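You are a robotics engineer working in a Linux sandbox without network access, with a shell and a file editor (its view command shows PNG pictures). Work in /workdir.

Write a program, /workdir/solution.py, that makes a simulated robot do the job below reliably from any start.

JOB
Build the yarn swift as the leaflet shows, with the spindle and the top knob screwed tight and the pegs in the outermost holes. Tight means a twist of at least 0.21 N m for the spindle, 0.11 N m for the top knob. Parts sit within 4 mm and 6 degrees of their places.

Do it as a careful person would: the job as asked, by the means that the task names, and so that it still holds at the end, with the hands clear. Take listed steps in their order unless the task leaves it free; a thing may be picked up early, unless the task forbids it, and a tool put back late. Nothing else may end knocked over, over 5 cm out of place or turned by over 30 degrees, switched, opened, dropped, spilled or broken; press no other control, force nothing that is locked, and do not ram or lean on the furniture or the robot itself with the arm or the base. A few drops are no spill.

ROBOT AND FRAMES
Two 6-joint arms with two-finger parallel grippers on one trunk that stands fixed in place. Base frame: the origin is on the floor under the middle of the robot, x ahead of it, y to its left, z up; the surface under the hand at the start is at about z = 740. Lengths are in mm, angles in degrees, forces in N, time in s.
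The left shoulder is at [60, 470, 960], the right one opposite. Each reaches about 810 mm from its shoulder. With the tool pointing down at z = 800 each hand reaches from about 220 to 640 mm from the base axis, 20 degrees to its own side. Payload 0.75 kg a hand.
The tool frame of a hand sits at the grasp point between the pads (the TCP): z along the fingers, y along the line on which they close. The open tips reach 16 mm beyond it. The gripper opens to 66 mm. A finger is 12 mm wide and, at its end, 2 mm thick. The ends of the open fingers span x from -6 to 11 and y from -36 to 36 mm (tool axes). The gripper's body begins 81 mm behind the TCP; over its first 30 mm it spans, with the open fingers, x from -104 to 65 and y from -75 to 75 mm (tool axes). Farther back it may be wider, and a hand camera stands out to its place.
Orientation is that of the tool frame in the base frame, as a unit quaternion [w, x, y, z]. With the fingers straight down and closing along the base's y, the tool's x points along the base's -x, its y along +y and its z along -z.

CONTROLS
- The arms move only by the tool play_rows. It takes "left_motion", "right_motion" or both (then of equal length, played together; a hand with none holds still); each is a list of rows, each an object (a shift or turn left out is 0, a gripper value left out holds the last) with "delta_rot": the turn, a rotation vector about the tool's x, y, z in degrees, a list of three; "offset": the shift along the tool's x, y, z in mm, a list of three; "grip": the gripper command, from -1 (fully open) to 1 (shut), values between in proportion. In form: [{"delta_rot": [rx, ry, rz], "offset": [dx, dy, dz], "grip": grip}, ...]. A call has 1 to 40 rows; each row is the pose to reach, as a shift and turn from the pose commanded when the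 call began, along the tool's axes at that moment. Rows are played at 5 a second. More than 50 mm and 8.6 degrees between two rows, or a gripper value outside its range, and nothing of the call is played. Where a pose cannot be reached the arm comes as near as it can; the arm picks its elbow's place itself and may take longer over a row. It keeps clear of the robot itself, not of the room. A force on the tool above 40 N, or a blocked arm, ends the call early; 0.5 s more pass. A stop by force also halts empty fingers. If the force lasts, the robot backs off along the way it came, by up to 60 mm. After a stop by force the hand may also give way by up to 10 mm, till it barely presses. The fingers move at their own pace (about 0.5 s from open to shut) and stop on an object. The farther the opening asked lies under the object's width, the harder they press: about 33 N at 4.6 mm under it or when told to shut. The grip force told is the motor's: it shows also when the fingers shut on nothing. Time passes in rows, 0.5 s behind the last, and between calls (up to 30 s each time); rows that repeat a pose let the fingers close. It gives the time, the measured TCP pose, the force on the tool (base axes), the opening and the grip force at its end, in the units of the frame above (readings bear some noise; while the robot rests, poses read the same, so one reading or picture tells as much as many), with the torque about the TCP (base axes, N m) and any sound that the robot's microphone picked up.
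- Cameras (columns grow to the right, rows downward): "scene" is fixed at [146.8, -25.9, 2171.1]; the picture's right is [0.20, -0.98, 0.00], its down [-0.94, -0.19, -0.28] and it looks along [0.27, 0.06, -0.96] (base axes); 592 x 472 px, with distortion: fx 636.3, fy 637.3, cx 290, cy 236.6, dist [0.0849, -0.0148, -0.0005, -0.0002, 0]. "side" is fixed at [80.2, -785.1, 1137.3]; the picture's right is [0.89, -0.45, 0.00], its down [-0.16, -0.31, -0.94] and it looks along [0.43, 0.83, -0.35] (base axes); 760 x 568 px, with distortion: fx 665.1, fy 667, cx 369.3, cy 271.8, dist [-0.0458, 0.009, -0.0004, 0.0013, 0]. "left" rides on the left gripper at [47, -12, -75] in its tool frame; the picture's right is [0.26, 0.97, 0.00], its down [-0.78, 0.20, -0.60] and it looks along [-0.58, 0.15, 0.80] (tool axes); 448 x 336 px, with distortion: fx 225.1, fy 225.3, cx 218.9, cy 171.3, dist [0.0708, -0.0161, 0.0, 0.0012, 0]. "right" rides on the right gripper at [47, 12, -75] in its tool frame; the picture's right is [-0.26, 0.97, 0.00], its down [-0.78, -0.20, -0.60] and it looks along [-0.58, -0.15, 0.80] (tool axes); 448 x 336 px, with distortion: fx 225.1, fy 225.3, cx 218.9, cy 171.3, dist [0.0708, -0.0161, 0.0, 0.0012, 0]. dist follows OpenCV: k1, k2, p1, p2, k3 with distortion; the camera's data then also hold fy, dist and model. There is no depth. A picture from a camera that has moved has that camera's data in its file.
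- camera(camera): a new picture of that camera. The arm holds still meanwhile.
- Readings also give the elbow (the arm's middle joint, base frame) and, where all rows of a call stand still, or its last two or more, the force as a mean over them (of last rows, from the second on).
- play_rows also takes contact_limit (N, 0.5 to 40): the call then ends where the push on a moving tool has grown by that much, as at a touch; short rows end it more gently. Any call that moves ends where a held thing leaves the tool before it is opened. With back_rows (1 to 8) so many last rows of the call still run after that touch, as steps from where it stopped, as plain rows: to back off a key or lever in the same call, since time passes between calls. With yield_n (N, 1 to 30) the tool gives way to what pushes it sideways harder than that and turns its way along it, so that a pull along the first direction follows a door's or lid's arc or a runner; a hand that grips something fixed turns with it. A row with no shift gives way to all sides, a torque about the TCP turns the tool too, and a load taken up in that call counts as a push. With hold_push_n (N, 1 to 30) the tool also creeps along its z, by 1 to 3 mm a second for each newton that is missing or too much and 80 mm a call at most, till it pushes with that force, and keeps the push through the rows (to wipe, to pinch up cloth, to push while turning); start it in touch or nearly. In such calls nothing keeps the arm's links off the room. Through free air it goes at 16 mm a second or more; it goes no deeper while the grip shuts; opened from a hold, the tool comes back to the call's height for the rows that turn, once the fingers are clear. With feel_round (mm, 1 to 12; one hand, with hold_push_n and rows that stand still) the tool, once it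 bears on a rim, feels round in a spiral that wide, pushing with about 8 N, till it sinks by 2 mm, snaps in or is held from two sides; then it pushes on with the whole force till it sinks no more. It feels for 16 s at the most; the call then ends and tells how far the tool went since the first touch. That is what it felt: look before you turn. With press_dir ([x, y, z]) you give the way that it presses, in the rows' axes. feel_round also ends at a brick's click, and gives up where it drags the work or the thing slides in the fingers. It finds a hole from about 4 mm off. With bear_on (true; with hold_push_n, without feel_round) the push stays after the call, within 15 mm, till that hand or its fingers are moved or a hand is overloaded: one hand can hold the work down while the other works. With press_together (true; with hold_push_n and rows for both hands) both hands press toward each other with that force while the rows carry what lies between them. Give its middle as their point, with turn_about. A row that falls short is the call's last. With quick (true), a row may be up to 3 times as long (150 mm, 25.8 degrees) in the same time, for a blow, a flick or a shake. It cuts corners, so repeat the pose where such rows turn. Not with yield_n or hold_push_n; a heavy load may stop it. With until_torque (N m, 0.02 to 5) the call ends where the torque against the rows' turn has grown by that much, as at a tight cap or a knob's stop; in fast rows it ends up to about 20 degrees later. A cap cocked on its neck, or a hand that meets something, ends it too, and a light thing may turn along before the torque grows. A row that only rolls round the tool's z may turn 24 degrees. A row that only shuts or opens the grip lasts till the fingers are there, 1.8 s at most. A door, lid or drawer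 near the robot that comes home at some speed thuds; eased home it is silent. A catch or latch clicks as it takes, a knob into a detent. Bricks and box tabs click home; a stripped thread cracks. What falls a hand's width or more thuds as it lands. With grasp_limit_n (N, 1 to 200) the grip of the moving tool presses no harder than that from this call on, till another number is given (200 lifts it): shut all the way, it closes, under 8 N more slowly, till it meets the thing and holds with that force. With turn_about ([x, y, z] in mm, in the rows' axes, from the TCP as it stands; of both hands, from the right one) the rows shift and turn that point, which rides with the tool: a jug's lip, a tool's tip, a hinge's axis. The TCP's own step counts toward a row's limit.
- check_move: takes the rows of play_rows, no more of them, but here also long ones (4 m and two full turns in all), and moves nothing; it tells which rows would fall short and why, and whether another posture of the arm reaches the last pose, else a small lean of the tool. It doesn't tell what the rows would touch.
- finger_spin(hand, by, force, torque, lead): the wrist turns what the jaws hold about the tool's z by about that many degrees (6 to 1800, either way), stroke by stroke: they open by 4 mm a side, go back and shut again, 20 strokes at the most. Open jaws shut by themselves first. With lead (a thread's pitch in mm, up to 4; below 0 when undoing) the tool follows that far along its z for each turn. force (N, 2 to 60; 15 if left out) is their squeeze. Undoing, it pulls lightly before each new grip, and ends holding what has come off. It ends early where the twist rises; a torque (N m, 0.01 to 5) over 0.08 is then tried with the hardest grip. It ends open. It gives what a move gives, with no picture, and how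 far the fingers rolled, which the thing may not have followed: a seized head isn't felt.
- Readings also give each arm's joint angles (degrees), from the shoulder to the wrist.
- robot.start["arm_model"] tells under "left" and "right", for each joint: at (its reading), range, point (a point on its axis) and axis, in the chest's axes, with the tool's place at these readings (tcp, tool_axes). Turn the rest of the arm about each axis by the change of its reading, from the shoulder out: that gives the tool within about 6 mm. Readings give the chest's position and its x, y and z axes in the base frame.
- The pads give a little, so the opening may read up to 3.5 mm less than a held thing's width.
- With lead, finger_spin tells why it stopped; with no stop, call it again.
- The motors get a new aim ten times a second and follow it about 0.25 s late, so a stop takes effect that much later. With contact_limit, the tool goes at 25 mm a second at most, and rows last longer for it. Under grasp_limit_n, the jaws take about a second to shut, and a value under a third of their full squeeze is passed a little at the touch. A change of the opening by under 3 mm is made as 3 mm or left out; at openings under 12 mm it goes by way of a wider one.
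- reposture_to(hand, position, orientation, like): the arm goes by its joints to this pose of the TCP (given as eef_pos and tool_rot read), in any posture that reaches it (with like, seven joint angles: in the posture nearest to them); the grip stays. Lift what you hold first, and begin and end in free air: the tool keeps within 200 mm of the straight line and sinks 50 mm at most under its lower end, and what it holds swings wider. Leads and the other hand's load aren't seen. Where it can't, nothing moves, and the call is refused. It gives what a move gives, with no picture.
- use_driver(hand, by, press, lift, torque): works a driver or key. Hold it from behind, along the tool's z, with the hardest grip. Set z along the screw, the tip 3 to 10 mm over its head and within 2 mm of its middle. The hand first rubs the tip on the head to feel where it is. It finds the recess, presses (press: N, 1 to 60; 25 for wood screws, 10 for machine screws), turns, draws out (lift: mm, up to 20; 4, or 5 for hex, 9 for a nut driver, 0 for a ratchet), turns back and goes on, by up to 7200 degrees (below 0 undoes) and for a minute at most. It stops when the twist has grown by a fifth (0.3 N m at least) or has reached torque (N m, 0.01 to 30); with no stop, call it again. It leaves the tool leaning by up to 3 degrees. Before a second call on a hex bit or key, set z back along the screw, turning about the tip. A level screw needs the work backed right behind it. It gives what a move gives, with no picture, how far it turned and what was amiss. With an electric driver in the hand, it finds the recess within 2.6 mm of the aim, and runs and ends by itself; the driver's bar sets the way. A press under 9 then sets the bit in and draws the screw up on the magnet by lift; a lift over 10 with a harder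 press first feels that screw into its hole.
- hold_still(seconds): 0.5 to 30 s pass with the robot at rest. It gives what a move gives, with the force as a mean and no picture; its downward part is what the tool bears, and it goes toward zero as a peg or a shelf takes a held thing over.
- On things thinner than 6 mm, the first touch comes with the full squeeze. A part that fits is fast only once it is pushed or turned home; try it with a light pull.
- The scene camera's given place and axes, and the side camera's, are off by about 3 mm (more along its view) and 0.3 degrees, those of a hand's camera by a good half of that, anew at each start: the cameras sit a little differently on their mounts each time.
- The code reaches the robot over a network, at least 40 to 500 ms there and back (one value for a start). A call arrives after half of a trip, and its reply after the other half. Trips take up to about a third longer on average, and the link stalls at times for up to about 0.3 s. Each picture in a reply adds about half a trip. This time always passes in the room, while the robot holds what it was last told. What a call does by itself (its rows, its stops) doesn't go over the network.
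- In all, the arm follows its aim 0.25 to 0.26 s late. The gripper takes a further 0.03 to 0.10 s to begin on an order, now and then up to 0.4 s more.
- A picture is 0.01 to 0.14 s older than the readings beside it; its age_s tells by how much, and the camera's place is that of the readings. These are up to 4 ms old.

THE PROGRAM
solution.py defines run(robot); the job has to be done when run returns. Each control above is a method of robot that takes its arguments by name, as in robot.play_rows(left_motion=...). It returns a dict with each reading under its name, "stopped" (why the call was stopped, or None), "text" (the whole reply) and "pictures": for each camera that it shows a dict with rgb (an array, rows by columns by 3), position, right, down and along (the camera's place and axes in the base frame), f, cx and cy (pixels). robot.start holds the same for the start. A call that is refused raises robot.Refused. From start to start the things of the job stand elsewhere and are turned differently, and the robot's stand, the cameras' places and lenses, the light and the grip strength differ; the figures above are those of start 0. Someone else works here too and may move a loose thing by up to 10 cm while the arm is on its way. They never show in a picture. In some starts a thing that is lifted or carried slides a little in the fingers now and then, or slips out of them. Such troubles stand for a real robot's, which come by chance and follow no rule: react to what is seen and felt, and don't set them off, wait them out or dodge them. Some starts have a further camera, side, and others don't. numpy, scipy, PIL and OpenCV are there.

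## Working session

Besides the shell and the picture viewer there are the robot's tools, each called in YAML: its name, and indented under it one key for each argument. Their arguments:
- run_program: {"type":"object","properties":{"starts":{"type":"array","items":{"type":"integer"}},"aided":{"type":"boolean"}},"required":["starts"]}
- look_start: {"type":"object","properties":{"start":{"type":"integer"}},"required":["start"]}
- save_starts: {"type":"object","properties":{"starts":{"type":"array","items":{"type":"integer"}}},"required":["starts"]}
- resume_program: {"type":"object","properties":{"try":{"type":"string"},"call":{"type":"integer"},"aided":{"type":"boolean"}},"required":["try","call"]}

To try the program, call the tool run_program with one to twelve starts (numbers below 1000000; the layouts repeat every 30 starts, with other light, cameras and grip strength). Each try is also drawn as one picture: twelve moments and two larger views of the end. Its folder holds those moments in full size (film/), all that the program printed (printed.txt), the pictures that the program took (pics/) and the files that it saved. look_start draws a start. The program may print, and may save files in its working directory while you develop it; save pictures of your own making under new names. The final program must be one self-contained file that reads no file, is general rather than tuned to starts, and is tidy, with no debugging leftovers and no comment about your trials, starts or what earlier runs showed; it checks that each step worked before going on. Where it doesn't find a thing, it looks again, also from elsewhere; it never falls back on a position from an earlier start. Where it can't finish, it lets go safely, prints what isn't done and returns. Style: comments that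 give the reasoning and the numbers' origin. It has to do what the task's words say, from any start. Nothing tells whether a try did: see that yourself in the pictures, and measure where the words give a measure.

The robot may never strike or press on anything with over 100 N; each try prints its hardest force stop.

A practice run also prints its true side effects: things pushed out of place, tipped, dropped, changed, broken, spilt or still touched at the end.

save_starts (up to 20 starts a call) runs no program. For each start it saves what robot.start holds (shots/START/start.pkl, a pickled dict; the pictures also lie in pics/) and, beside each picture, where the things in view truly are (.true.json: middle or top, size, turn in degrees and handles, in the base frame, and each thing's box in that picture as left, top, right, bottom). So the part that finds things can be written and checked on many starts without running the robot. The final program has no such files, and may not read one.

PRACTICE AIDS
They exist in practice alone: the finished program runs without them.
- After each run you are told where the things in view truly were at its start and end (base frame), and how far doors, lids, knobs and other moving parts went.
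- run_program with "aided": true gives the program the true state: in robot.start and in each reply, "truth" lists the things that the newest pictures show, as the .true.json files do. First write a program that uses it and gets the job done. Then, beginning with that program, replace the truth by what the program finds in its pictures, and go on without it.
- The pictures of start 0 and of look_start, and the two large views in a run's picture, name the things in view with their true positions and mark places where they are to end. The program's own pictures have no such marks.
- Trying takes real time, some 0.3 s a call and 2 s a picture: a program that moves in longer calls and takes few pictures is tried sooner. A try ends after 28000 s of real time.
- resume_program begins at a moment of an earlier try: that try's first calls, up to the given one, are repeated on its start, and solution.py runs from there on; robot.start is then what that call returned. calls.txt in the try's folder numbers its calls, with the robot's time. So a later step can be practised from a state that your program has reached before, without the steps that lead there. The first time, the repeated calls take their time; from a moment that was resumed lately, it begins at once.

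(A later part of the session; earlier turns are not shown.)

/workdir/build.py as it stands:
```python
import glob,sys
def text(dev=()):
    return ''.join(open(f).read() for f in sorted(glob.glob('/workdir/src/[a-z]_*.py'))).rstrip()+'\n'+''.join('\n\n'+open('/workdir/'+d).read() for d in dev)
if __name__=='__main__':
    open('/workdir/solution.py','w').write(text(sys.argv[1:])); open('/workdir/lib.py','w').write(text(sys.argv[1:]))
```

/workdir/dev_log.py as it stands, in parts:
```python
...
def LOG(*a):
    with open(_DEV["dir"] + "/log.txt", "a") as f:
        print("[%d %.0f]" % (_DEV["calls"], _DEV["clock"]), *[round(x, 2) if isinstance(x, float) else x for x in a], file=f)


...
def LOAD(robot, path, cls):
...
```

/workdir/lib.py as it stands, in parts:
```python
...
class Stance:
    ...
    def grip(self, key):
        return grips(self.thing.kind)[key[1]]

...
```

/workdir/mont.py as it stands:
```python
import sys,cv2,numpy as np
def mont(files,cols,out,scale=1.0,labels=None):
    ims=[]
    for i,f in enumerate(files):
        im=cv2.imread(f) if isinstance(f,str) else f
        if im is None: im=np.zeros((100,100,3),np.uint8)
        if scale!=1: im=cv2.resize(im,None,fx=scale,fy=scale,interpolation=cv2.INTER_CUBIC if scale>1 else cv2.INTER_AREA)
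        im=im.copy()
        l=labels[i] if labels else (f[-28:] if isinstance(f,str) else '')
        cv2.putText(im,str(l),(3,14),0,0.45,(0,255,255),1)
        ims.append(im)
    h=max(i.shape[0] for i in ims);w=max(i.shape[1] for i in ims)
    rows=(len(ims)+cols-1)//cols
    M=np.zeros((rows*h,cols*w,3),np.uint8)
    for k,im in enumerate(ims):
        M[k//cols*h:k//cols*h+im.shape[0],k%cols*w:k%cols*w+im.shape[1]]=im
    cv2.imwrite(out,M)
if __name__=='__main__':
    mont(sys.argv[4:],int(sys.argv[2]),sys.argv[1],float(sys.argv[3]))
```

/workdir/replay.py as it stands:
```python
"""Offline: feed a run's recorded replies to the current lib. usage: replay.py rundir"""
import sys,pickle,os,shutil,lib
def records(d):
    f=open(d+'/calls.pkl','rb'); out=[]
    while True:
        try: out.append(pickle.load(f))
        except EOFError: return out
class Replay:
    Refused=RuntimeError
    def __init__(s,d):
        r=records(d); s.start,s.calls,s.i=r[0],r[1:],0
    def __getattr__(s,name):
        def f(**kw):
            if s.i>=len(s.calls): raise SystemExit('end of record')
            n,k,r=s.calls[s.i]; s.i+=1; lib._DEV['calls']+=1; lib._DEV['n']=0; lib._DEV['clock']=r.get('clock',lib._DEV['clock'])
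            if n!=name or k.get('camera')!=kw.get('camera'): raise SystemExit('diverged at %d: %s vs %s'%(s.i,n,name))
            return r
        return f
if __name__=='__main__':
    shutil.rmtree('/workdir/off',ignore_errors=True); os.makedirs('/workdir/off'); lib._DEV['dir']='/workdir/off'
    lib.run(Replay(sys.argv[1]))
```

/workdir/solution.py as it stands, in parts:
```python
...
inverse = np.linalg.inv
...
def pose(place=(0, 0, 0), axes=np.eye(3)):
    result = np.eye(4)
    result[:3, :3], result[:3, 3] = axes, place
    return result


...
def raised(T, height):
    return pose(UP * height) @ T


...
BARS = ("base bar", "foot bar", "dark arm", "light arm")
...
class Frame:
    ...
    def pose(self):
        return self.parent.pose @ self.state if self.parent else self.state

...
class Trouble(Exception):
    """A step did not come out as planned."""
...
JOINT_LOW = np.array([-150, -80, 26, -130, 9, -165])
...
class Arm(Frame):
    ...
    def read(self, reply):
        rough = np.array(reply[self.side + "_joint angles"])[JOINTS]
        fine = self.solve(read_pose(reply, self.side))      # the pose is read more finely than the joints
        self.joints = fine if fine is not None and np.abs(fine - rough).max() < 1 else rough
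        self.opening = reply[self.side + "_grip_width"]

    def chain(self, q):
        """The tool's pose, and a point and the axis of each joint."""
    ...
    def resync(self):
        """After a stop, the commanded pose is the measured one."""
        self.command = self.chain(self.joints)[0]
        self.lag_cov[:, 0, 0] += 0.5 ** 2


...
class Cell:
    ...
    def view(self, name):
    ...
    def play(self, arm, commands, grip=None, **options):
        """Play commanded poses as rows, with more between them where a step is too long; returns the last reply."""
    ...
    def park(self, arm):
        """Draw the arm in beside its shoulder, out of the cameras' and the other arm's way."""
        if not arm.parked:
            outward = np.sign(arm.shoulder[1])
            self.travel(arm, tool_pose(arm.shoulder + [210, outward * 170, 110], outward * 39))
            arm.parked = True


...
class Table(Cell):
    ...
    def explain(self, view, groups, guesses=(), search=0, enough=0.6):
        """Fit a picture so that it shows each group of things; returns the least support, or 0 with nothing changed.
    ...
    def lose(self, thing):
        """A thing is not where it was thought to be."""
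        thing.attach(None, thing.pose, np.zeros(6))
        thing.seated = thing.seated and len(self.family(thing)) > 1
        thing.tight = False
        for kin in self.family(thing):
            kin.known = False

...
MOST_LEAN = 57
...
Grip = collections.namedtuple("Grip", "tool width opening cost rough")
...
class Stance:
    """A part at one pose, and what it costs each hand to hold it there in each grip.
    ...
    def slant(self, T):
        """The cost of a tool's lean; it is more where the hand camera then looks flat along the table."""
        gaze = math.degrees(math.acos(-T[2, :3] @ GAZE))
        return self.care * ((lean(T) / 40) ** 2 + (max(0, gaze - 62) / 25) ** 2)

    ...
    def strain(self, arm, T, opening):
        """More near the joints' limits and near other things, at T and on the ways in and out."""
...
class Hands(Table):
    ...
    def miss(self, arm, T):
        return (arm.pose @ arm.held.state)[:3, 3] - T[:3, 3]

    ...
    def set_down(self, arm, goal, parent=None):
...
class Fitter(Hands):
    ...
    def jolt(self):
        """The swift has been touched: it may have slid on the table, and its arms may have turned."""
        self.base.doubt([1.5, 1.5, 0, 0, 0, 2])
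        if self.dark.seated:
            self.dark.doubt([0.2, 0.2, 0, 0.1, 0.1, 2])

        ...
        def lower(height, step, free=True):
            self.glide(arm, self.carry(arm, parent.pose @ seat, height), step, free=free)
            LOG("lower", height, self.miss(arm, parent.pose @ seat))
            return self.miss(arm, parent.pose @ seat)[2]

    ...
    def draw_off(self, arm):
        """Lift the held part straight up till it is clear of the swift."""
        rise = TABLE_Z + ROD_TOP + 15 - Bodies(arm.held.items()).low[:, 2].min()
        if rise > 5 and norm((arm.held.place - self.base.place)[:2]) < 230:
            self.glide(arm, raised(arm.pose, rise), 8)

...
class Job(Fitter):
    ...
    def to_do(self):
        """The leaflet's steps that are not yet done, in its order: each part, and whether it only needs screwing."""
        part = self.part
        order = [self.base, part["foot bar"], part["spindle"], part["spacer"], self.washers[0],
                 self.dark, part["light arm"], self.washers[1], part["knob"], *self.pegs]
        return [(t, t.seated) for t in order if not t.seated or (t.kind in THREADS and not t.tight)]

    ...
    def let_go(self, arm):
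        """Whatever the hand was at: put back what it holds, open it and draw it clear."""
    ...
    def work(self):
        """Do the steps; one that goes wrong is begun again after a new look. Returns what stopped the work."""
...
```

View /workdir/runs/028_start6/film.png

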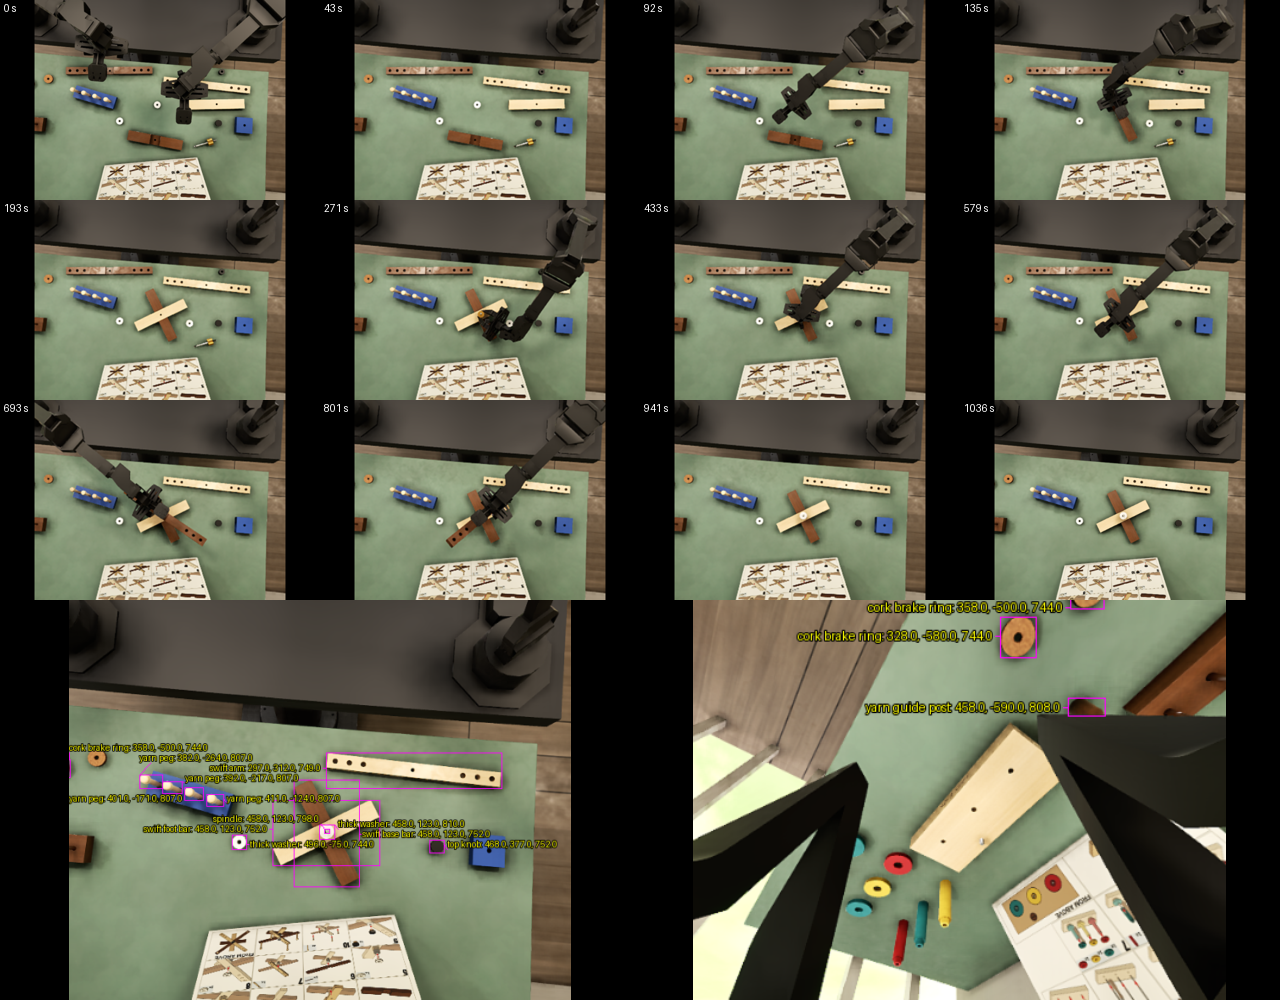

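```bash
cd /workdir && python3 mont.py v/a.png 3 0.75 runs/028_start6/fit{256,266,268,270,279,302,352,362,374}_0.jpg; sed -n '/SAVED darkarm_258/,/RETRY/p' runs/028_start6/log.txt | grep explain | cut -c1-200; python3 - <<'E'
import replay,numpy as np
r=replay.records('runs/028_start6')
for i in list(range(268,278))+list(range(351,360)):
    n,k,x=r[i]
    s='right' if i<300 else 'left'
    if n=='play_rows': print(i,x[s+'_eef_pos'],x[s+'_contact_force'],x[s+'_torque'],x[s+'_joint angles'])
E
```

```text
[260 600] explain [('dark arm', 130, 135, '')]
[262 602] explain [('dark arm', 140, 155, '')]
[266 608] explain [('dark arm', 131, 151, '')]
[268 616] explain [('dark arm', 137, 145, ''), ('base bar', 82, 92, '')]
[270 618] explain [('dark arm', 140, 146, ''), ('base bar', 97, 104, '')]
269 [428.8, 83.6, 880.4] [10.4, 14.6, -2.1] [-0.13, 0.04, -0.05] [55.7, 56.2, 0.0, 36.8, 2.3, 62.4, -4.0]
271 [429.3, 83.6, 877.2] [13.1, 16.6, -2.2] [-0.12, 0.1, 0.06] [55.7, 55.7, 0.0, 38.4, 2.2, 60.7, -4.0]
272 [429.0, 83.3, 877.0] [7.2, 9.6, -3.3] [0.01, -0.04, 0.05] [55.7, 55.5, 0.0, 39.0, 2.2, 60.4, -4.0]
273 [428.2, 84.0, 875.3] [3.1, 5.0, 0.9] [-0.2, 0.02, 0.07] [55.8, 55.5, 0.0, 39.2, 2.4, 60.0, -3.9]
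274 [429.0, 83.6, 871.0] [2.3, 2.0, 2.1] [-0.14, 0.08, 0.07] [55.8, 55.9, 0.0, 39.3, 2.1, 59.8, -3.5]
275 [431.0, 86.8, 859.3] [-1.1, -1.1, 11.9] [-0.36, 0.25, -0.12] [55.8, 56.4, 0.0, 40.9, 2.1, 56.4, -3.9]
276 [432.0, 88.4, 859.1] [-6.2, -9.5, 11.4] [-0.08, -0.02, 0.01] [55.8, 55.9, 0.0, 42.2, 2.2, 54.4, -3.9]
277 [432.3, 88.5, 896.6] [-0.8, -1.0, -5.8] [0.05, 0.0, 0.08] [55.8, 55.4, 0.0, 35.9, 2.1, 61.8, -3.2]
351 [426.7, 150.2, 882.0] [-6.6, 5.1, -0.3] [0.12, 0.15, -0.05] [40.1, 23.9, 0.0, 92.4, 3.0, 51.8, -6.9]
353 [428.9, 151.3, 878.0] [-0.5, -0.3, 0.4] [0.11, 0.15, -0.03] [40.0, 24.4, 0.0, 92.4, 2.5, 51.2, -6.5]
354 [428.5, 150.2, 873.7] [-2.0, 1.1, 1.4] [0.14, 0.09, 0.05] [40.0, 24.9, 0.0, 92.4, 2.9, 50.8, -6.9]
355 [430.2, 150.0, 873.8] [3.8, -3.7, -0.5] [0.1, 0.14, -0.02] [40.0, 24.9, 0.0, 92.5, 2.6, 50.3, -6.7]
356 [431.4, 149.6, 870.2] [0.5, -0.8, 6.9] [0.03, 0.03, -0.02] [40.0, 25.2, 0.0, 92.9, 2.5, 49.1, -6.6]
357 [432.3, 149.2, 862.5] [0.2, -0.6, 0.9] [-0.07, -0.12, -0.01] [40.0, 25.9, 0.0, 93.4, 2.5, 47.7, -6.7]
358 [434.8, 147.4, 849.7] [-0.6, 1.7, 16.7] [0.3, 0.24, -0.1] [39.9, 27.3, 0.0, 93.9, 2.8, 45.0, -7.5]
359 [435.0, 147.3, 849.5] [-7.4, 6.2, 20.7] [0.18, 0.18, -0.04] [39.9, 27.3, 0.0, 94.0, 2.8, 44.8, -7.4]
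```

View /workdir/v/a.png

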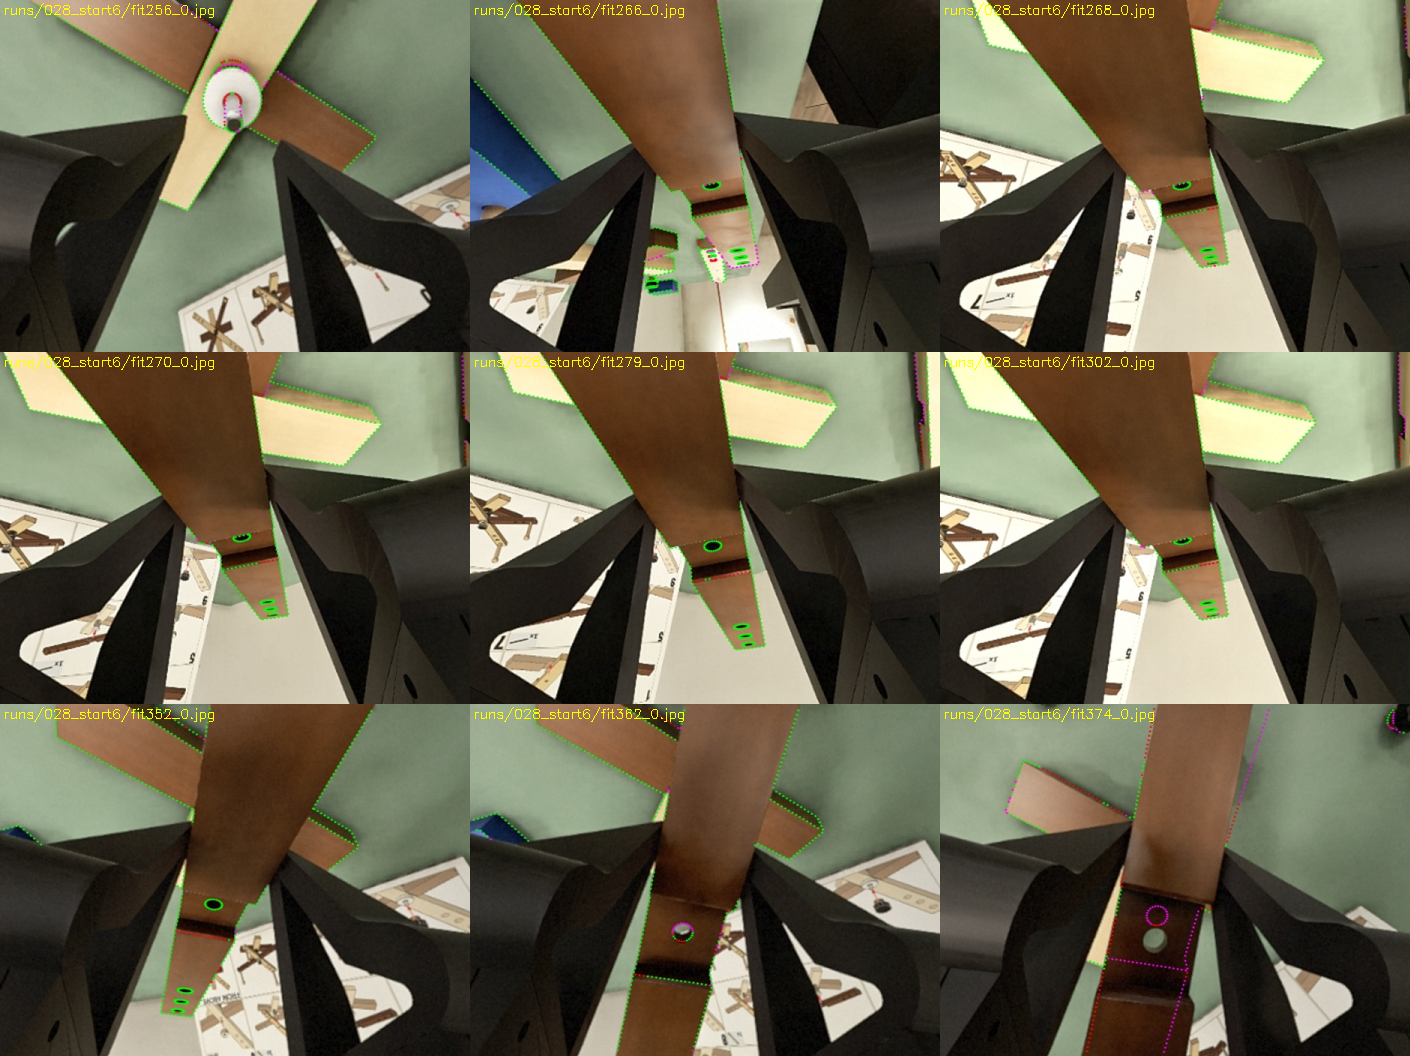

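```bash
cd /workdir && cat > ed.py <<'E'
def sub(f,a,b,n=1):
    f='/workdir/src/'+[x for x in __import__('os').listdir('/workdir/src') if x.startswith(f+'_')][0] if len(f)==1 else f
    s=open(f).read(); assert s.count(a)==n,(f,a,s.count(a)); open(f,'w').write(s.replace(a,b))
E
cat > resume.sh <<'E'
#!/bin/bash
# usage: resume.sh statefile [extra dev files]  -> builds a solution.py that goes on from that state
cat > /workdir/dev_resume.py <<EOF
def _run(robot):
    job = LOAD(robot, "/workdir/$1", Job)
    globals().get("EXPERIMENT", lambda j: print(j.work(), [(t.kind, s) for t, s in j.to_do()]))(job)
    for arm in job.arms:
        if not arm.held:
            job.park(arm)
EOF
shift
python3 /workdir/build.py dev_log.py dev_resume.py "$@"
E
chmod +x resume.sh
python3 - <<'E'
from ed import sub
sub('g','''# Where each kind is gripped: the points (x, z) in it on which the pads may centre, and its width there.
# A bar is taken just beside its notch: the fingers stay clear of the bar that crosses it, and the
# camera sees its middle.
BITES = {"base bar": [(-38, 13, 44)], "foot bar": [(-38, 13, 44), (-48, 13, 44)],
         "dark arm": [(-30, 10, 34), (-42, 10, 34)], "light arm": [(-33, 10, 34), (-43, 10, 34)],
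         "spindle": [(0, 30, 29.5), (0, 56, 7.7)], "spacer": [(0, 11, 26)], "washer": [(0, 4.5, 32)],
         "knob": [(0, 18, 29.5)], "peg": [(0, 109, 19)]}
''','''# Where each kind is gripped, the best way first: the point (x, z) on which the pads centre, the width there
# and the height of the underside there. Held off its middle, a bar pivots in the jaws under a push of 5 N;
# but the foot bar has to be, or the fingers would meet the base bar before the notches do.
BITES = {"base bar": [(0, 7, 44, 0), (-38, 13, 44, 0)], "foot bar": [(-38, 13, 44, 0), (-48, 13, 44, 0)],
         "dark arm": [(0, 5.5, 34, 0), (-30, 10, 34, 0), (-42, 10, 34, 0)],
         "light arm": [(0, 14, 34, 8.5), (-33, 10, 34, 0), (-43, 10, 34, 0)],
         "spindle": [(0, 30, 29.5, 0), (0, 56, 7.7, 0)], "spacer": [(0, 11, 26, 0)], "washer": [(0, 4.5, 32, 0)],
         "knob": [(0, 18, 29.5, 0)], "peg": [(0, 109, 19, 0)]}
''')
sub('g','''    for (x, z, width), pitch in itertools.product(BITES[kind], pitches):
''','''    for (x, z, width, under), pitch in itertools.product(BITES[kind], pitches):
''')
sub('g','''        faces = [(z if abs(pitch) < 90 else height - z, cos, sin), (radius, sin, cos)]
''','''        faces = [(z - under if abs(pitch) < 90 else height - z, cos, sin), (radius, sin, cos)]
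''')
sub('g','''        ways = [(0, depth, 13, 0.8 * (width < 10))]
        if kind in BARS and abs(pitch) < 40:
''','''        ways = [(0, depth, 13, 0.8 * ((x, z) != BITES[kind][0][:2]))]
        if x and abs(pitch) < 40:
''')
sub('g','''                result.append(Grip(T, width, width + spare, cost, bool(roll)))
''','''                rough = bool(roll or (x and kind in ("dark arm", "light arm")))
                result.append(Grip(T, width, width + spare, cost, rough))
''')
sub('g','''        return 1.5 * max(0, 1 - spare / 15) ** 2 + 2 * (1 - room / 12) ** 2
''','''        # A nearly stretched arm follows small moves badly.
        stretch = self.care * max(0, 1 - (joints[0, 2] - JOINT_LOW[2]) / 30) ** 2
        return stretch + 1.5 * max(0, 1 - spare / 15) ** 2 + 2 * (1 - room / 12) ** 2
''')
sub('i','''        stance, options = Stance(self, bar, bar.pose, fine=True, most_lean=30), []
''','''        stance, options = Stance(self, bar, bar.pose, most_lean=30), []
''')
sub('i','''        depth = min(entry, 6)
        stuck = lower(entry - 6, 2, False) > entry - depth / 2
        # A push on an arm's end would tip the swift, so a peg is not felt in.
        if stuck and thing.kind != "peg":
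            self.play(arm, [arm.command] * 3, hold_push_n=8, feel_round=4, press_dir=(-arm.pose[2, :3]).tolist())
            arm.resync()
            LOG("felt", self.miss(arm, parent.pose @ seat))
            stuck = self.miss(arm, parent.pose @ seat)[2] > entry - depth / 2
        if not stuck and entry > 8:
            lower(min(2, self.miss(arm, parent.pose @ seat)[2]), 5, False)
            stuck = lower(0 if thing.kind == "peg" else -3, 3, False) > 4.5
        self.jolt()
        if stuck:
            raise Trouble("the %s does not go into its place" % thing.kind)
''','''        self.jolt()
        # It may catch at its first touch and, on the rod, at the shoulder 10 mm below the tip. Each stage
        # asks for 7 mm more than that, which presses a part that has caught with some 3 N.
        end = LAST_DROP.get(thing.kind, 0)
        for stage in sorted({max(end - 3, entry - 7), max(end - 3, entry - 17), end - 3}, reverse=True):
            for feel in (True, True, False):
                height = lower(min(stage, height), 2 if stage > entry - 20 else 5, False)
                if height < max(stage + 4, end + min(3, entry / 2)):
                    break
                # A push on an arm's end would tip the swift, so a peg is not felt in.
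                if not feel or thing.kind == "peg":
                    raise Trouble("the %s does not go into its place" % thing.kind)
                self.play(arm, [arm.command] * 3, hold_push_n=8, feel_round=4, press_dir=(-arm.pose[2, :3]).tolist())
                arm.resync()
                height = self.miss(arm, parent.pose @ seat)[2]
                LOG("felt", self.miss(arm, parent.pose @ seat))
''')
sub('i','''STROKE = 150 ''','''# The fingers that hold the light arm by its middle meet the dark one when it has 8 mm to go. A peg is
# loose in its hole, and a push at the arm's end would tip the swift: it too is let go before its seat.
LAST_DROP = {"light arm": 9, "peg": 3}
STROKE = 150 ''')
sub('j','''        return Stance(self, thing, at, entry + 28, True, 1 if thing.kind == "knob" else MOST_LEAN)
''','''        drop = LAST_DROP.get(thing.kind, 0)
        return Stance(self, thing, raised(at, 2 * drop), entry + 28 - 2 * drop, True, 1 if thing.kind == "knob" else MOST_LEAN)
''')
sub('i','''        seat = inverse(before) @ turned
''','''        seat = inverse(before) @ raised(turned, -2 * LAST_DROP.get(thing.kind, 0))
''')
sub('h','''        if not self.explain(self.view(arm.side), [[thing]], guesses, 16, 0.75):
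            raise''','''        if not self.explain(self.view(arm.side), [[thing]], guesses, 16, 0.75):
            if thing.root is not self.base or not self.part["foot bar"].seated:
                self.lose(thing.root)
            raise''')
sub('f','''thing.expected > 4 and thing.support < 0.35]''','''thing.expected > 4 and thing.support < 0.5]''')
sub('j','''            self.draw_off(arm)
            parent, state = arm.origin
            self.set_down(arm, parent.pose @ state if parent else state, parent)
''','''            self.draw_off(arm)
            self.put_back(arm)
''')
sub('h','''    def resting_stance(self, thing):''','''    def put_back(self, arm):
        """Set the held part down where it came from or, if the hand no longer reaches there as it holds it, elsewhere."""
        thing, (parent, state) = arm.held, arm.origin
        origin = parent.pose @ state if parent else state
        spots = itertools.islice(self.spots(thing, arm.place, ()), 200)
        for at in itertools.chain([origin], (at for _, at in spots)):
            stance = Stance(self, thing, at)
            tools = [(T @ inverse(thing.state), T) for T in stance.copies]
            cost, T = min(((stance.slant(tool) + stance.strain(arm, tool, arm.opening + 9), T) for tool, T in tools), key=first)
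            if cost < np.inf:
                return self.set_down(arm, T, parent if at is origin else None)
        raise Trouble("there is nowhere to put the %s down" % thing.kind)

    def resting_stance(self, thing):''')
sub('j','''        if not self.surveyed:
''','''        for arm in self.arms:
            if arm.held:
                self.let_go(arm)
        if not self.surveyed:
''')
E
./resume.sh runs/028_start6/state_darkarm_258.pkl; grep -n "rough" src/*.py
```

```text
src/d_arm.py:52:        rough = np.array(reply[self.side + "_joint angles"])[JOINTS]
src/d_arm.py:54:        self.joints = fine if fine is not None and np.abs(fine - rough).max() < 1 else rough
src/e_cell.py:82:        """Move along joint readings, one to a row; a move through free air teaches the joints' lag."""
src/g_grips.py:20:# A rough grip serves only from one place on the table to another.
src/g_grips.py:21:Grip = collections.namedtuple("Grip", "tool width opening cost rough")
src/g_grips.py:61:                rough = bool(roll or (x and kind in ("dark arm", "light arm")))
src/g_grips.py:62:                result.append(Grip(T, width, width + spare, cost, rough))
src/g_grips.py:96:                 if not (fine and grip.rough)}
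src/h_hands.py:77:        return -4.5 < arm.opening - arm.grip.width < (7 if arm.grip.rough else 2)
src/h_hands.py:90:        if not grip.rough or arm.opening < grip.width + 1:
src/h_hands.py:96:        thing.attach(arm.tool, arm.pose @ held, np.array([1.5, 0.5, 1.5, 1, 2.5, 1]) * (1 + 2 * grip.rough))
src/j_job.py:115:        """The cost of the seat to which a part is most easily brought, its stance, carrier and entry."""
```

```bash
cd /workdir && python3 - <<'E'
from ed import sub
sub('j','raised(at, 2 * drop), entry + 28 - 2 * drop,','raised(at, drop), entry + 28 - drop,')
sub('i','raised(turned, -2 * LAST_DROP.get(thing.kind, 0))','raised(turned, -LAST_DROP.get(thing.kind, 0))')
sub('i','''            if all(q is not None for q in path) and np.abs(np.diff(path, axis=0)).max() < 60:
''','''            level = abs(grip.tool[2, 1]) < 0.01
            if level and all(q is not None for q in path) and np.abs(np.diff(path, axis=0)).max() < 60:
''')
E
./resume.sh runs/028_start6/state_darkarm_258.pkl
```

```text
(no output)
```

resume_program:
  try: "runs/028_start6"
  call: 258

```text
start 6: the program ran to its end; ended at 1440 s after 376 calls; force stops 0; side effects: none; picture: runs/029_start6/film.png
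truly, at the start (base frame, mm): swift base bar middle [568.0, 96.0, 752.0], turned -96.0 degrees; swift foot bar middle [383.0, 363.0, 752.0], turned -84.0 degrees; spacer middle [229.0, 379.0, 750.0], turned 30.0 degrees; thick washer middle [496.0, -75.0, 744.0], turned 164.0 degrees; swift arm middle [265.0, -143.0, 749.0], turned 95.0 degrees; swift arm middle [297.0, 312.0, 749.0], turned -92.0 degrees; thick washer middle [406.0, 92.0, 744.0], turned 77.0 degrees; yarn peg middle [411.0, -124.0, 807.0], turned -102.0 degrees; yarn peg middle [401.0, -171.0, 807.0], turned -102.0 degrees; yarn peg middle [392.0, -217.0, 807.0], turned -102.0 degrees; yarn peg middle [382.0, -264.0, 807.0], turned -102.0 degrees; spindle middle [564.0, 322.0, 755.0], turned -69.0 degrees; top knob middle [468.0, 377.0, 752.0], turned 153.0 degrees; peg block middle [396.0, -194.0, 755.0], turned -102.0 degrees; spindle block middle [468.0, 490.0, 754.0], turned -90.0 degrees; leaflet middle [759.0, 101.0, 873.0], turned -80.0 degrees
truly, at the end (base frame, mm): swift base bar middle [448.0, 117.0, 752.0], turned 30.0 degrees; swift foot bar middle [449.0, 117.0, 752.0], turned 120.0 degrees; spacer middle [449.0, 118.0, 796.0], turned -149.0 degrees; thick washer middle [448.0, 118.0, 836.0], turned -50.0 degrees; swift arm middle [448.0, 118.0, 823.0], turned -23.0 degrees; swift arm middle [448.0, 118.0, 823.0], turned -113.0 degrees; thick washer middle [448.0, 118.0, 810.0], turned -75.0 degrees; yarn peg middle [411.0, -125.0, 807.0], turned -102.0 degrees; yarn peg middle [350.0, -115.0, 748.0], turned -30.0 degrees; yarn peg middle [281.0, 188.0, 875.0], turned -170.0 degrees; yarn peg middle [518.0, 285.0, 875.0], turned 146.0 degrees; spindle middle [448.0, 117.0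, 798.0], turned 29.0 degrees; top knob middle [448.0, 117.0, 853.0], turned 117.0 degrees; cork brake ring middle [328.0, -580.0, 744.0], turned -90.0 degrees; yarn guide post middle [458.0, -590.0, 808.0], turned -90.0 degrees; cork brake ring middle [358.0, -500.0, 744.0], turned -90.0 degrees
the peg is not where it was [('peg', False), ('peg', False)]
```

```bash
cd /workdir; grep -v 'explain' runs/029_start6/log.txt | grep -v 'sight\|in hand \[-\? \?0\.[0-4]' | cut -c1-170 | head -220
```

```text
[259 0] review [('spindle', 1, 1), ('spacer', 0, 0)]
[259 0] SAVED darkarm_259 after call 259
[259 0] fetch dark arm inf None
[259 0] shift dark arm right 0.0 (34, 47, 0.0, False) [ 270. -155.  740.]
[265 606] shut dark arm 33.7 34
[271 615] down [-0.55 -0.35  0.15]
[274 619] fetch dark arm 2.5 ('left', 23.99722863935787, (34, 47, 0.0, False))
[282 640] shut dark arm 33.7 34
[286 650] in hand [ 0.57  0.01 -0.07] [-0.03 -0.05  0.1 ]
[287 652] lower 49 [-2.54  0.83 48.05]
[289 654] lower 44 [ 0.1   1.27 44.27]
[290 656] lower 41 [ 1.25  0.14 42.29]
[291 657] lower 39 [ 1.13  0.12 39.59]
[292 659] lower 30 [ 1.44 -0.5  36.29]
[293 667] STOPPED play_rows stopped in row 3 (left hand): it sank and bears again, or is held from two sides; the commanded pose is now the measured one
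[293 667] felt [-4.05  2.6  -0.05]
[294 669] lower -0.05 [-1.13 -0.08 -0.05]
[295 670] lower -0.05 [-1.03 -0.18 -0.05]
[296 671] lower -3 [-0.33 -0.78 -0.16]
[300 675] seated dark arm [-0.03 -0.35 -0.39] [ 0.07 -0.17 -0.8 ]
[302 681] review [('washer', 0, 0), ('spacer', 0, 0)]
[302 681] SAVED lightarm_302 after call 302
[302 681] present light arm 2.92 -30 inf
[310 696] shut dark arm 33.7 34
[314 702] fetch light arm 1.82 ('left', 0.0069145289151890665, (34, 47, 0.0, False))
[323 716] shut light arm 33.7 34
[325 718] in hand [ 0.72 -0.08  0.43] [-0.01 -0.2  -0.03]
[328 728] lower 40 [-2.21 -0.43 40.92]
[330 731] lower 35 [-0.51 -0.56 35.24]
[331 732] lower 32 [ 0.79 -1.66 34.42]
[332 734] lower 30 [ 1.39 -0.17 30.72]
[333 735] lower 21 [-0.9   0.12 20.03]
[334 737] lower 11 [ 0.56 -0.03 12.11]
[335 738] lower 6 [ 0.17 -0.93  8.  ]
[339 743] seated light arm [-0.16 -0.1   0.2 ] [ 0.15  0.41 -0.04]
[341 749] review [('washer', 0, 0), ('washer', 0, 0), ('spacer', 0, 0)]
[341 749] SAVED washer_341 after call 341
[341 749] present washer 5.47 30 inf
[348 768] shut light arm 33.7 34
[352 774] fetch washer 5.62 ('right', 33.998931138883165, (32, 45, 0.0, False))
[352 774] shift washer right 12.0 (32, 45, 0.0, False) [270. -65. 740.]
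[361 797] shut washer 30.1 32
[368 811] down [ 0.8   0.61 -0.16]
[371 814] fetch washer 2.11 ('left', 0.00013720012327667064, (32, 45, 0.0, False))
[381 840] shut washer 30.8 32
[386 852] lower 31 [-1.51 -2.13 33.56]
[388 854] lower 26 [-0.25 -0.83 26.58]
[389 855] lower 23 [ 0.25 -0.34 23.11]
[390 857] lower 21 [-0.06 -0.09 23.03]
[391 859] lower 12 [ 0.22 -0.25 13.33]
[392 861] lower 2 [ 0.32 -0.04  3.73]
[393 862] lower -3 [ 0.35 -0.06 -1.08]
[397 867] seated washer [ 0.03 -0.09  0.22] [-0.08 -0.13  0.  ]
[399 873] review [('spindle', 1, 1), ('washer', 0, 0), ('spacer', 0, 0)]
[399 873] SAVED knob_399 after call 399
[399 873] present knob 0.01 0 0.01
[399 873] fetch knob 0.01 ('left', 0.0001781300044285672, (29.5, 42.5, 0.0, False))
[406 884] shut knob 27.7 29.5
[408 886] in hand [-0.94 -0.03  1.11] [-0.02 -7.03 -0.02]
[411 895] lower 15.3 [-0.35 -0.43 16.18]
[413 897] lower 10.3 [-0.34  0.73  8.58]
[414 898] lower 7.3 [0.32 0.25 5.09]
[415 900] lower 4.09 [-0.66  0.86  4.79]
[416 901] lower -3 [-0.64 -0.13  2.26]
[417 919] felt [ 0.69 -1.3  -1.33]
[418 920] lower -3 [ 0.68 -1.42 -1.33]
[420 926] rolled -149.94 0.12 [-4.1, 4.5, 7.4]
[424 930] seated knob [ 0.06 -0.03 -0.47] [0.16 0.26 0.  ]
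[426 938] review [('spindle', 0, 0), ('washer', 1, 1), ('washer', 0, 0), ('spacer', 0, 0)]
[426 938] SAVED knob_screw_426 after call 426
[428 945] stroke 107.63 0.3 [  6.43   5.26 -11.9 ] [449.36 114.57 740.  ] 30.63
[430 947] stroke 107.7 0.24 [ -0.46   1.43 -30.35] [449.45 114.58 740.  ] 30.65
[434 953] shut knob 27.7 29.5
[436 965] rolled -149.93 0.04 [0.2, -0.9, 5.1]
[441 977] stroke 106.94 0.51 [-1.01  0.15  1.74] [449.66 114.33 740.  ] 30.43
[445 982] shut knob 27.7 29.5
[447 999] rolled -149.55 0.05 [3.7, -4.0, 7.9]
[452 1012] stroke 106.0 0.87 [-0.34  1.28 -2.13] [449.23 115.35 740.  ] 30.42
[454 1017] shut knob 27.7 29.5
[456 1029] rolled -149.56 0.1 [-0.7, -0.6, 2.7]
[461 1041] stroke 104.62 1.05 [ 0.36  0.93 -0.19] [449.14 115.18 740.  ] 30.33
[462 1043] shut knob 27.7 29.5
[464 1055] rolled -149.75 0.13 [-4.7, 4.0, 3.9]
[469 1068] stroke 103.61 1.23 [-0.27  0.97 -1.02] [449.01 115.53 740.  ] 30.31
[470 1070] shut knob 27.7 29.5
[472 1081] rolled -149.49 0.08 [-5.6, 3.7, 3.2]
[477 1094] stroke 102.32 1.29 [0.37 0.16 0.8 ] [449.23 115.4  740.  ] 30.28
[478 1096] shut knob 27.7 29.5
[480 1110] rolled -149.66 0.12 [3.0, -2.5, 9.9]
[485 1122] stroke 101.4 1.41 [ 0.19  1.12 -0.82] [449.26 115.63 740.  ] 30.27
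[486 1124] shut knob 27.7 29.5
[488 1134] STOPPED play_rows stopped in row 28 (left hand): the torque grew by the amount asked; the commanded pose is now the measured one
[488 1134] rolled -60.01 -0.17 [-0.7, 1.6, -0.4]
[489 1136] tighten 0.17 -60.57 -61.84 27.7 867.38 [-4.7, 3.3, -0.2]
[490 1138] tighten 0.13 -61.5 -62.72 27.7 867.28 [-3.0, 1.2, 1.4]
[491 1140] tighten 0.2 -62.81 -63.83 27.7 867.28 [-3.4, 2.1, 2.3]
[492 1142] tighten 0.2 -63.28 -64.54 27.7 867.28 [1.8, -1.6, 3.3]
[493 1144] tighten 0.19 -64.11 -65.26 27.7 867.28 [-0.3, -0.6, 1.8]
[494 1146] tighten 0.22 -65.0 -66.03 27.7 867.28 [0.3, -0.7, 1.3]
[495 1148] tighten 0.21 -65.42 -66.64 27.7 867.28 [0.4, -0.9, 1.6]
[496 1150] tighten 0.24 -65.94 -67.3 27.7 867.29 [0.3, -1.0, 1.6]
[497 1152] tighten 0.19 -66.72 -67.9 27.7 867.28 [-3.5, 1.5, 1.3]
[498 1154] tighten 0.22 -67.71 -68.67 27.7 867.28 [-2.8, 1.5, 3.0]
[499 1156] tighten 0.2 -68.38 -69.28 27.7 867.28 [-1.9, 1.3, 0.6]
[500 1159] tighten 0.2 -68.86 -69.99 27.7 867.28 [-3.1, 1.3, 0.6]
[501 1161] tighten 0.23 -69.41 -70.71 27.7 867.28 [-0.2, -0.6, 2.3]
[502 1163] tighten 0.24 -69.82 -71.31 27.7 867.28 [-3.0, 2.2, 0.5]
[505 1165] tight at 101.15
[508 1173] review [('spindle', 0, 0), ('washer', 1, 3), ('washer', 0, 0), ('spacer', 0, 0)]
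[508 1173] SAVED peg_508 after call 508
[508 1173] present peg 0.06 0 0.06
[508 1173] fetch peg 0.06 ('right', 0.07454692173166677, (19, 32, 0.0, False))
[514 1184] shut peg 17.3 19
[519 1195] lower 28 [-0.49 -0.15 26.15]
[521 1197] lower 23 [-0.56 -0.37 22.3 ]
[522 1198] lower 20 [-0.57  0.21 21.39]
[523 1200] lower 18 [ 0.91 -0.41 17.7 ]
[524 1201] lower 9 [ 0.05  0.21 10.46]
[525 1204] lower 0 [ 0.64 -0.77  0.48]
[530 1208] seated peg [-0.68  0.29  1.33] [ 0.31  0.75 -0.  ]
[532 1215] review [('spindle', 0, 0), ('washer', 1, 3), ('washer', 0, 0), ('spacer', 0, 0)]
[532 1215] SAVED peg_532 after call 532
[532 1215] present peg 1.22 -60 2.82
[538 1230] shut light arm 33.7 34
[542 1238] fetch peg 0.02 ('right', 0.12448041357487227, (19, 32, 0.0, False))
[549 1255] shut peg 17.3 19
[554 1265] lower 28 [ 1.86 -1.4  27.63]
[556 1268] lower 23 [ 1.45  0.44 25.05]
[557 1269] lower 20 [ 0.44  0.4  18.6 ]
[558 1270] lower 17.6 [-0.06 -0.43 16.63]
[559 1272] lower 9 [-0.54  0.12  8.89]
[560 1274] lower 0 [-1.11  0.44 -0.1 ]
[565 1279] seated peg [ 0.39 -0.28 -0.08] [-0.37 -0.47 -0.  ]
[567 1285] review [('spindle', 0, 0), ('washer', 1, 3), ('washer', 0, 0), ('spacer', 0, 0)]
[567 1285] SAVED peg_567 after call 567
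[567 1285] present peg 1.32 -90 7.41
[574 1300] shut light arm 33.7 34
[578 1309] fetch peg 0.02 ('right', 0.06424132841056007, (19, 32, 0.0, False))
[585 1328] shut peg 17.3 19
[590 1337] lower 28 [-2.47  2.04 27.33]
[592 1339] lower 23 [-0.56  0.05 22.21]
[593 1341] lower 20 [-0.35  0.24 20.7 ]
[594 1342] lower 18 [-0.34  0.74 19.48]
[595 1344] lower 9 [-0.63  0.44  9.07]
[596 1346] lower 0 [0.21 1.08 2.45]
[601 1351] TROUBLE peg the peg is not seen on the swift
[605 1362] review [('spindle', 0, 0), ('washer', 1, 2), ('washer', 0, 0), ('spacer', 0, 0), ('peg', 0, 6)]
[605 1362] SAVED peg_605 after call 605
[605 1362] present peg 0.01 0 0.01
[605 1362] fetch peg 0.01 ('right', 0.580553413731252, (19, 32, 0.0, False))
[607 1368] TROUBLE peg the peg is not where it was
[611 1377] review [('spindle', 0, 0), ('washer', 1, 2), ('washer', 0, 0), ('spacer', 0, 0), ('peg', 0, 6)]
[611 1377] SAVED peg_611 after call 611
[611 1377] present peg 0.01 0 0.01
[611 1377] fetch peg 0.01 ('right', 0.580553413731252, (19, 32, 0.0, False))
[613 1384] TROUBLE peg the peg is not where it was
[617 1393] review [('spindle', 0, 0), ('washer', 1, 2), ('washer', 0, 0), ('spacer', 0, 0), ('peg', 0, 6)]
[617 1393] SAVED peg_617 after call 617
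[617 1393] present peg 0.01 0 0.01
[617 1393] fetch peg 0.01 ('right', 0.580553413731252, (19, 32, 0.0, False))
[619 1400] TROUBLE peg the peg is not where it was
[623 1408] review [('spindle', 0, 0), ('washer', 1, 2), ('washer', 0, 0), ('spacer', 0, 0), ('peg', 0, 6)]
[623 1408] SAVED peg_623 after call 623
[623 1408] present peg 0.01 0 0.01
[623 1408] fetch peg 0.01 ('right', 0.580553413731252, (19, 32, 0.0, False))
[625 1415] TROUBLE peg the peg is not where it was
[629 1424] review [('spindle', 0, 0), ('washer', 1, 2), ('washer', 0, 0), ('spacer', 0, 0), ('peg', 0, 6)]
[629 1424] SAVED peg_629 after call 629
[629 1424] present peg 0.01 0 0.01
[629 1424] fetch peg 0.01 ('right', 0.580553413731252, (19, 32, 0.0, False))
[631 1431] TROUBLE peg the peg is not where it was
[634 1439] cpu 39.13
```

View /workdir/runs/029_start6/film.png

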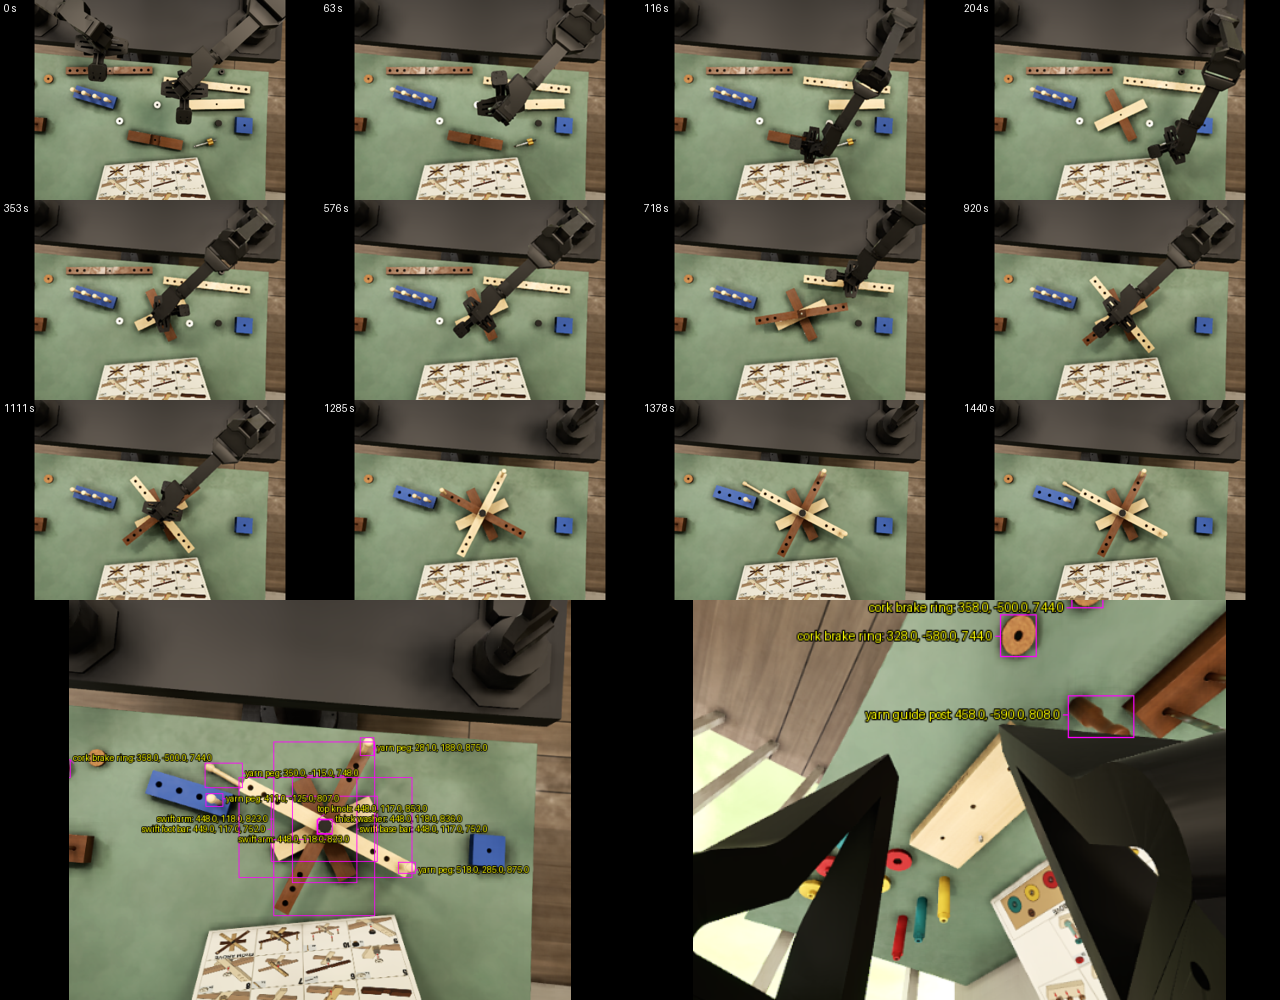

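```bash
cd /workdir && grep '^\[5[89]\|^\[60[01]' runs/029_start6/log.txt | cut -c1-150;  python3 mont.py v/a.png 3 0.75 runs/029_start6/fit{520,526,530,555,561,565,591,597,601}_0.jpg; python3 - <<'E'
import replay,numpy as np
r=replay.records('runs/029_start6')
for i in list(range(589,601)):
    n,k,x=r[i-258]
    s='right'
    if n=='play_rows': print(i,x[s+'_eef_pos'],x[s+'_contact_force'],x[s+'_torque'],x[s+'_grip_width'],x['text'][-150:].replace('\n',' | ') if 'sound' in x['text'] or 'thud' in x['text'] else '')
E
```

```text
[581 1321] explain [('peg', 32, 32, '')]
[581 1321] sight peg [ 0.01 -0.23 -0.  ]
[583 1324] explain [('peg', 42, 42, '')]
[583 1324] sight peg [-0.17 -0.05  0.  ]
[585 1328] shut peg 17.3 19
[587 1329] explain [('peg', 40, 41, '')]
[587 1329] in hand [ 0.26 -0.18  0.21] [-0.03  0.17  0.01]
[589 1335] explain [('peg', 13, 14, ''), ('dark arm', 68, 70, '')]
[589 1335] in hand [0.01 0.   0.  ] [-0.    0.15  0.  ]
[590 1337] lower 28 [-2.47  2.04 27.33]
[591 1337] explain [('peg', 8, 13, ''), ('dark arm', 68, 70, '')]
[591 1337] in hand [0.01 0.   0.08] [0.   0.04 0.  ]
[592 1339] lower 23 [-0.56  0.05 22.21]
[593 1341] lower 20 [-0.35  0.24 20.7 ]
[594 1342] lower 18 [-0.34  0.74 19.48]
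[595 1344] lower 9 [-0.63  0.44  9.07]
[596 1346] lower 0 [0.21 1.08 2.45]
[597 1346] explain [('peg', 8, 9, ''), ('dark arm', 55, 73, '')]
[597 1346] in hand [ 0.18 -0.02 -0.12] [-0.02  0.25  0.  ]
[601 1351] explain [('dark arm', 76, 80, ''), ('peg', 0, 18, '')]
[601 1351] explain [('dark arm', 63, 81, ''), ('peg', 0, 19, '')]
[601 1351] explain [('dark arm', 75, 79, ''), ('peg', 0, 18, '')]
[601 1351] explain [('dark arm', 8, 129, 'blank'), ('peg', 0, 17, '')]
[601 1351] explain [('dark arm', 1, 82, 'blank'), ('peg', 0, 21, '')]
[601 1351] explain [('dark arm', 4, 149, 'blank'), ('peg', 0, 12, '')]
[601 1351] explain [('dark arm', 1, 83, 'blank'), ('peg', 0, 23, '')]
[601 1351] explain [('dark arm', 7, 169, 'blank'), ('peg', 0, 4, '')]
[601 1351] explain [('dark arm', 3, 134, 'blank'), ('peg', 0, 49, '')]
[601 1351] explain [('dark arm', 3, 175, 'blank'), ('peg', 0, 0, '')]
[601 1351] explain [('dark arm', 7, 144, 'blank'), ('peg', 0, 36, '')]
[601 1351] explain [('dark arm', 3, 176, 'blank'), ('peg', 0, 0, '')]
[601 1351] explain [('dark arm', 2, 154, 'blank'), ('peg', 0, 21, '')]
[601 1351] TROUBLE peg the peg is not seen on the swift
590 [376.2, -40.3, 961.9] [8.2, 12.2, 0.8] [-0.1, 0.01, -0.11] 17.3 
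592 [377.4, -41.9, 956.8] [9.2, 11.5, 0.1] [0.02, 0.08, 0.04] 17.3 
593 [377.4, -41.8, 955.3] [7.3, 9.8, 1.7] [-0.07, 0.09, 0.09] 17.3 
594 [377.3, -41.6, 954.1] [7.5, 11.5, 1.3] [-0.04, 0.11, 0.07] 17.3 
595 [377.1, -42.0, 943.7] [0.9, 1.9, 3.1] [-0.04, 0.04, -0.02] 17.3 
596 [377.4, -41.3, 937.1] [0.1, -0.1, 6.2] [-0.17, 0.13, 0.08] 17.3 
598 [378.2, -41.2, 936.4] [3.7, 5.4, 2.9] [-0.12, 0.14, 0.02] 17.3 
599 [377.5, -41.3, 936.5] [-1.9, -0.6, -1.6] [0.08, -0.05, -0.03] 26.3 
600 [376.9, -42.5, 978.8] [-6.3, -8.2, -3.1] [0.04, -0.09, -0.02] 26.3 
```

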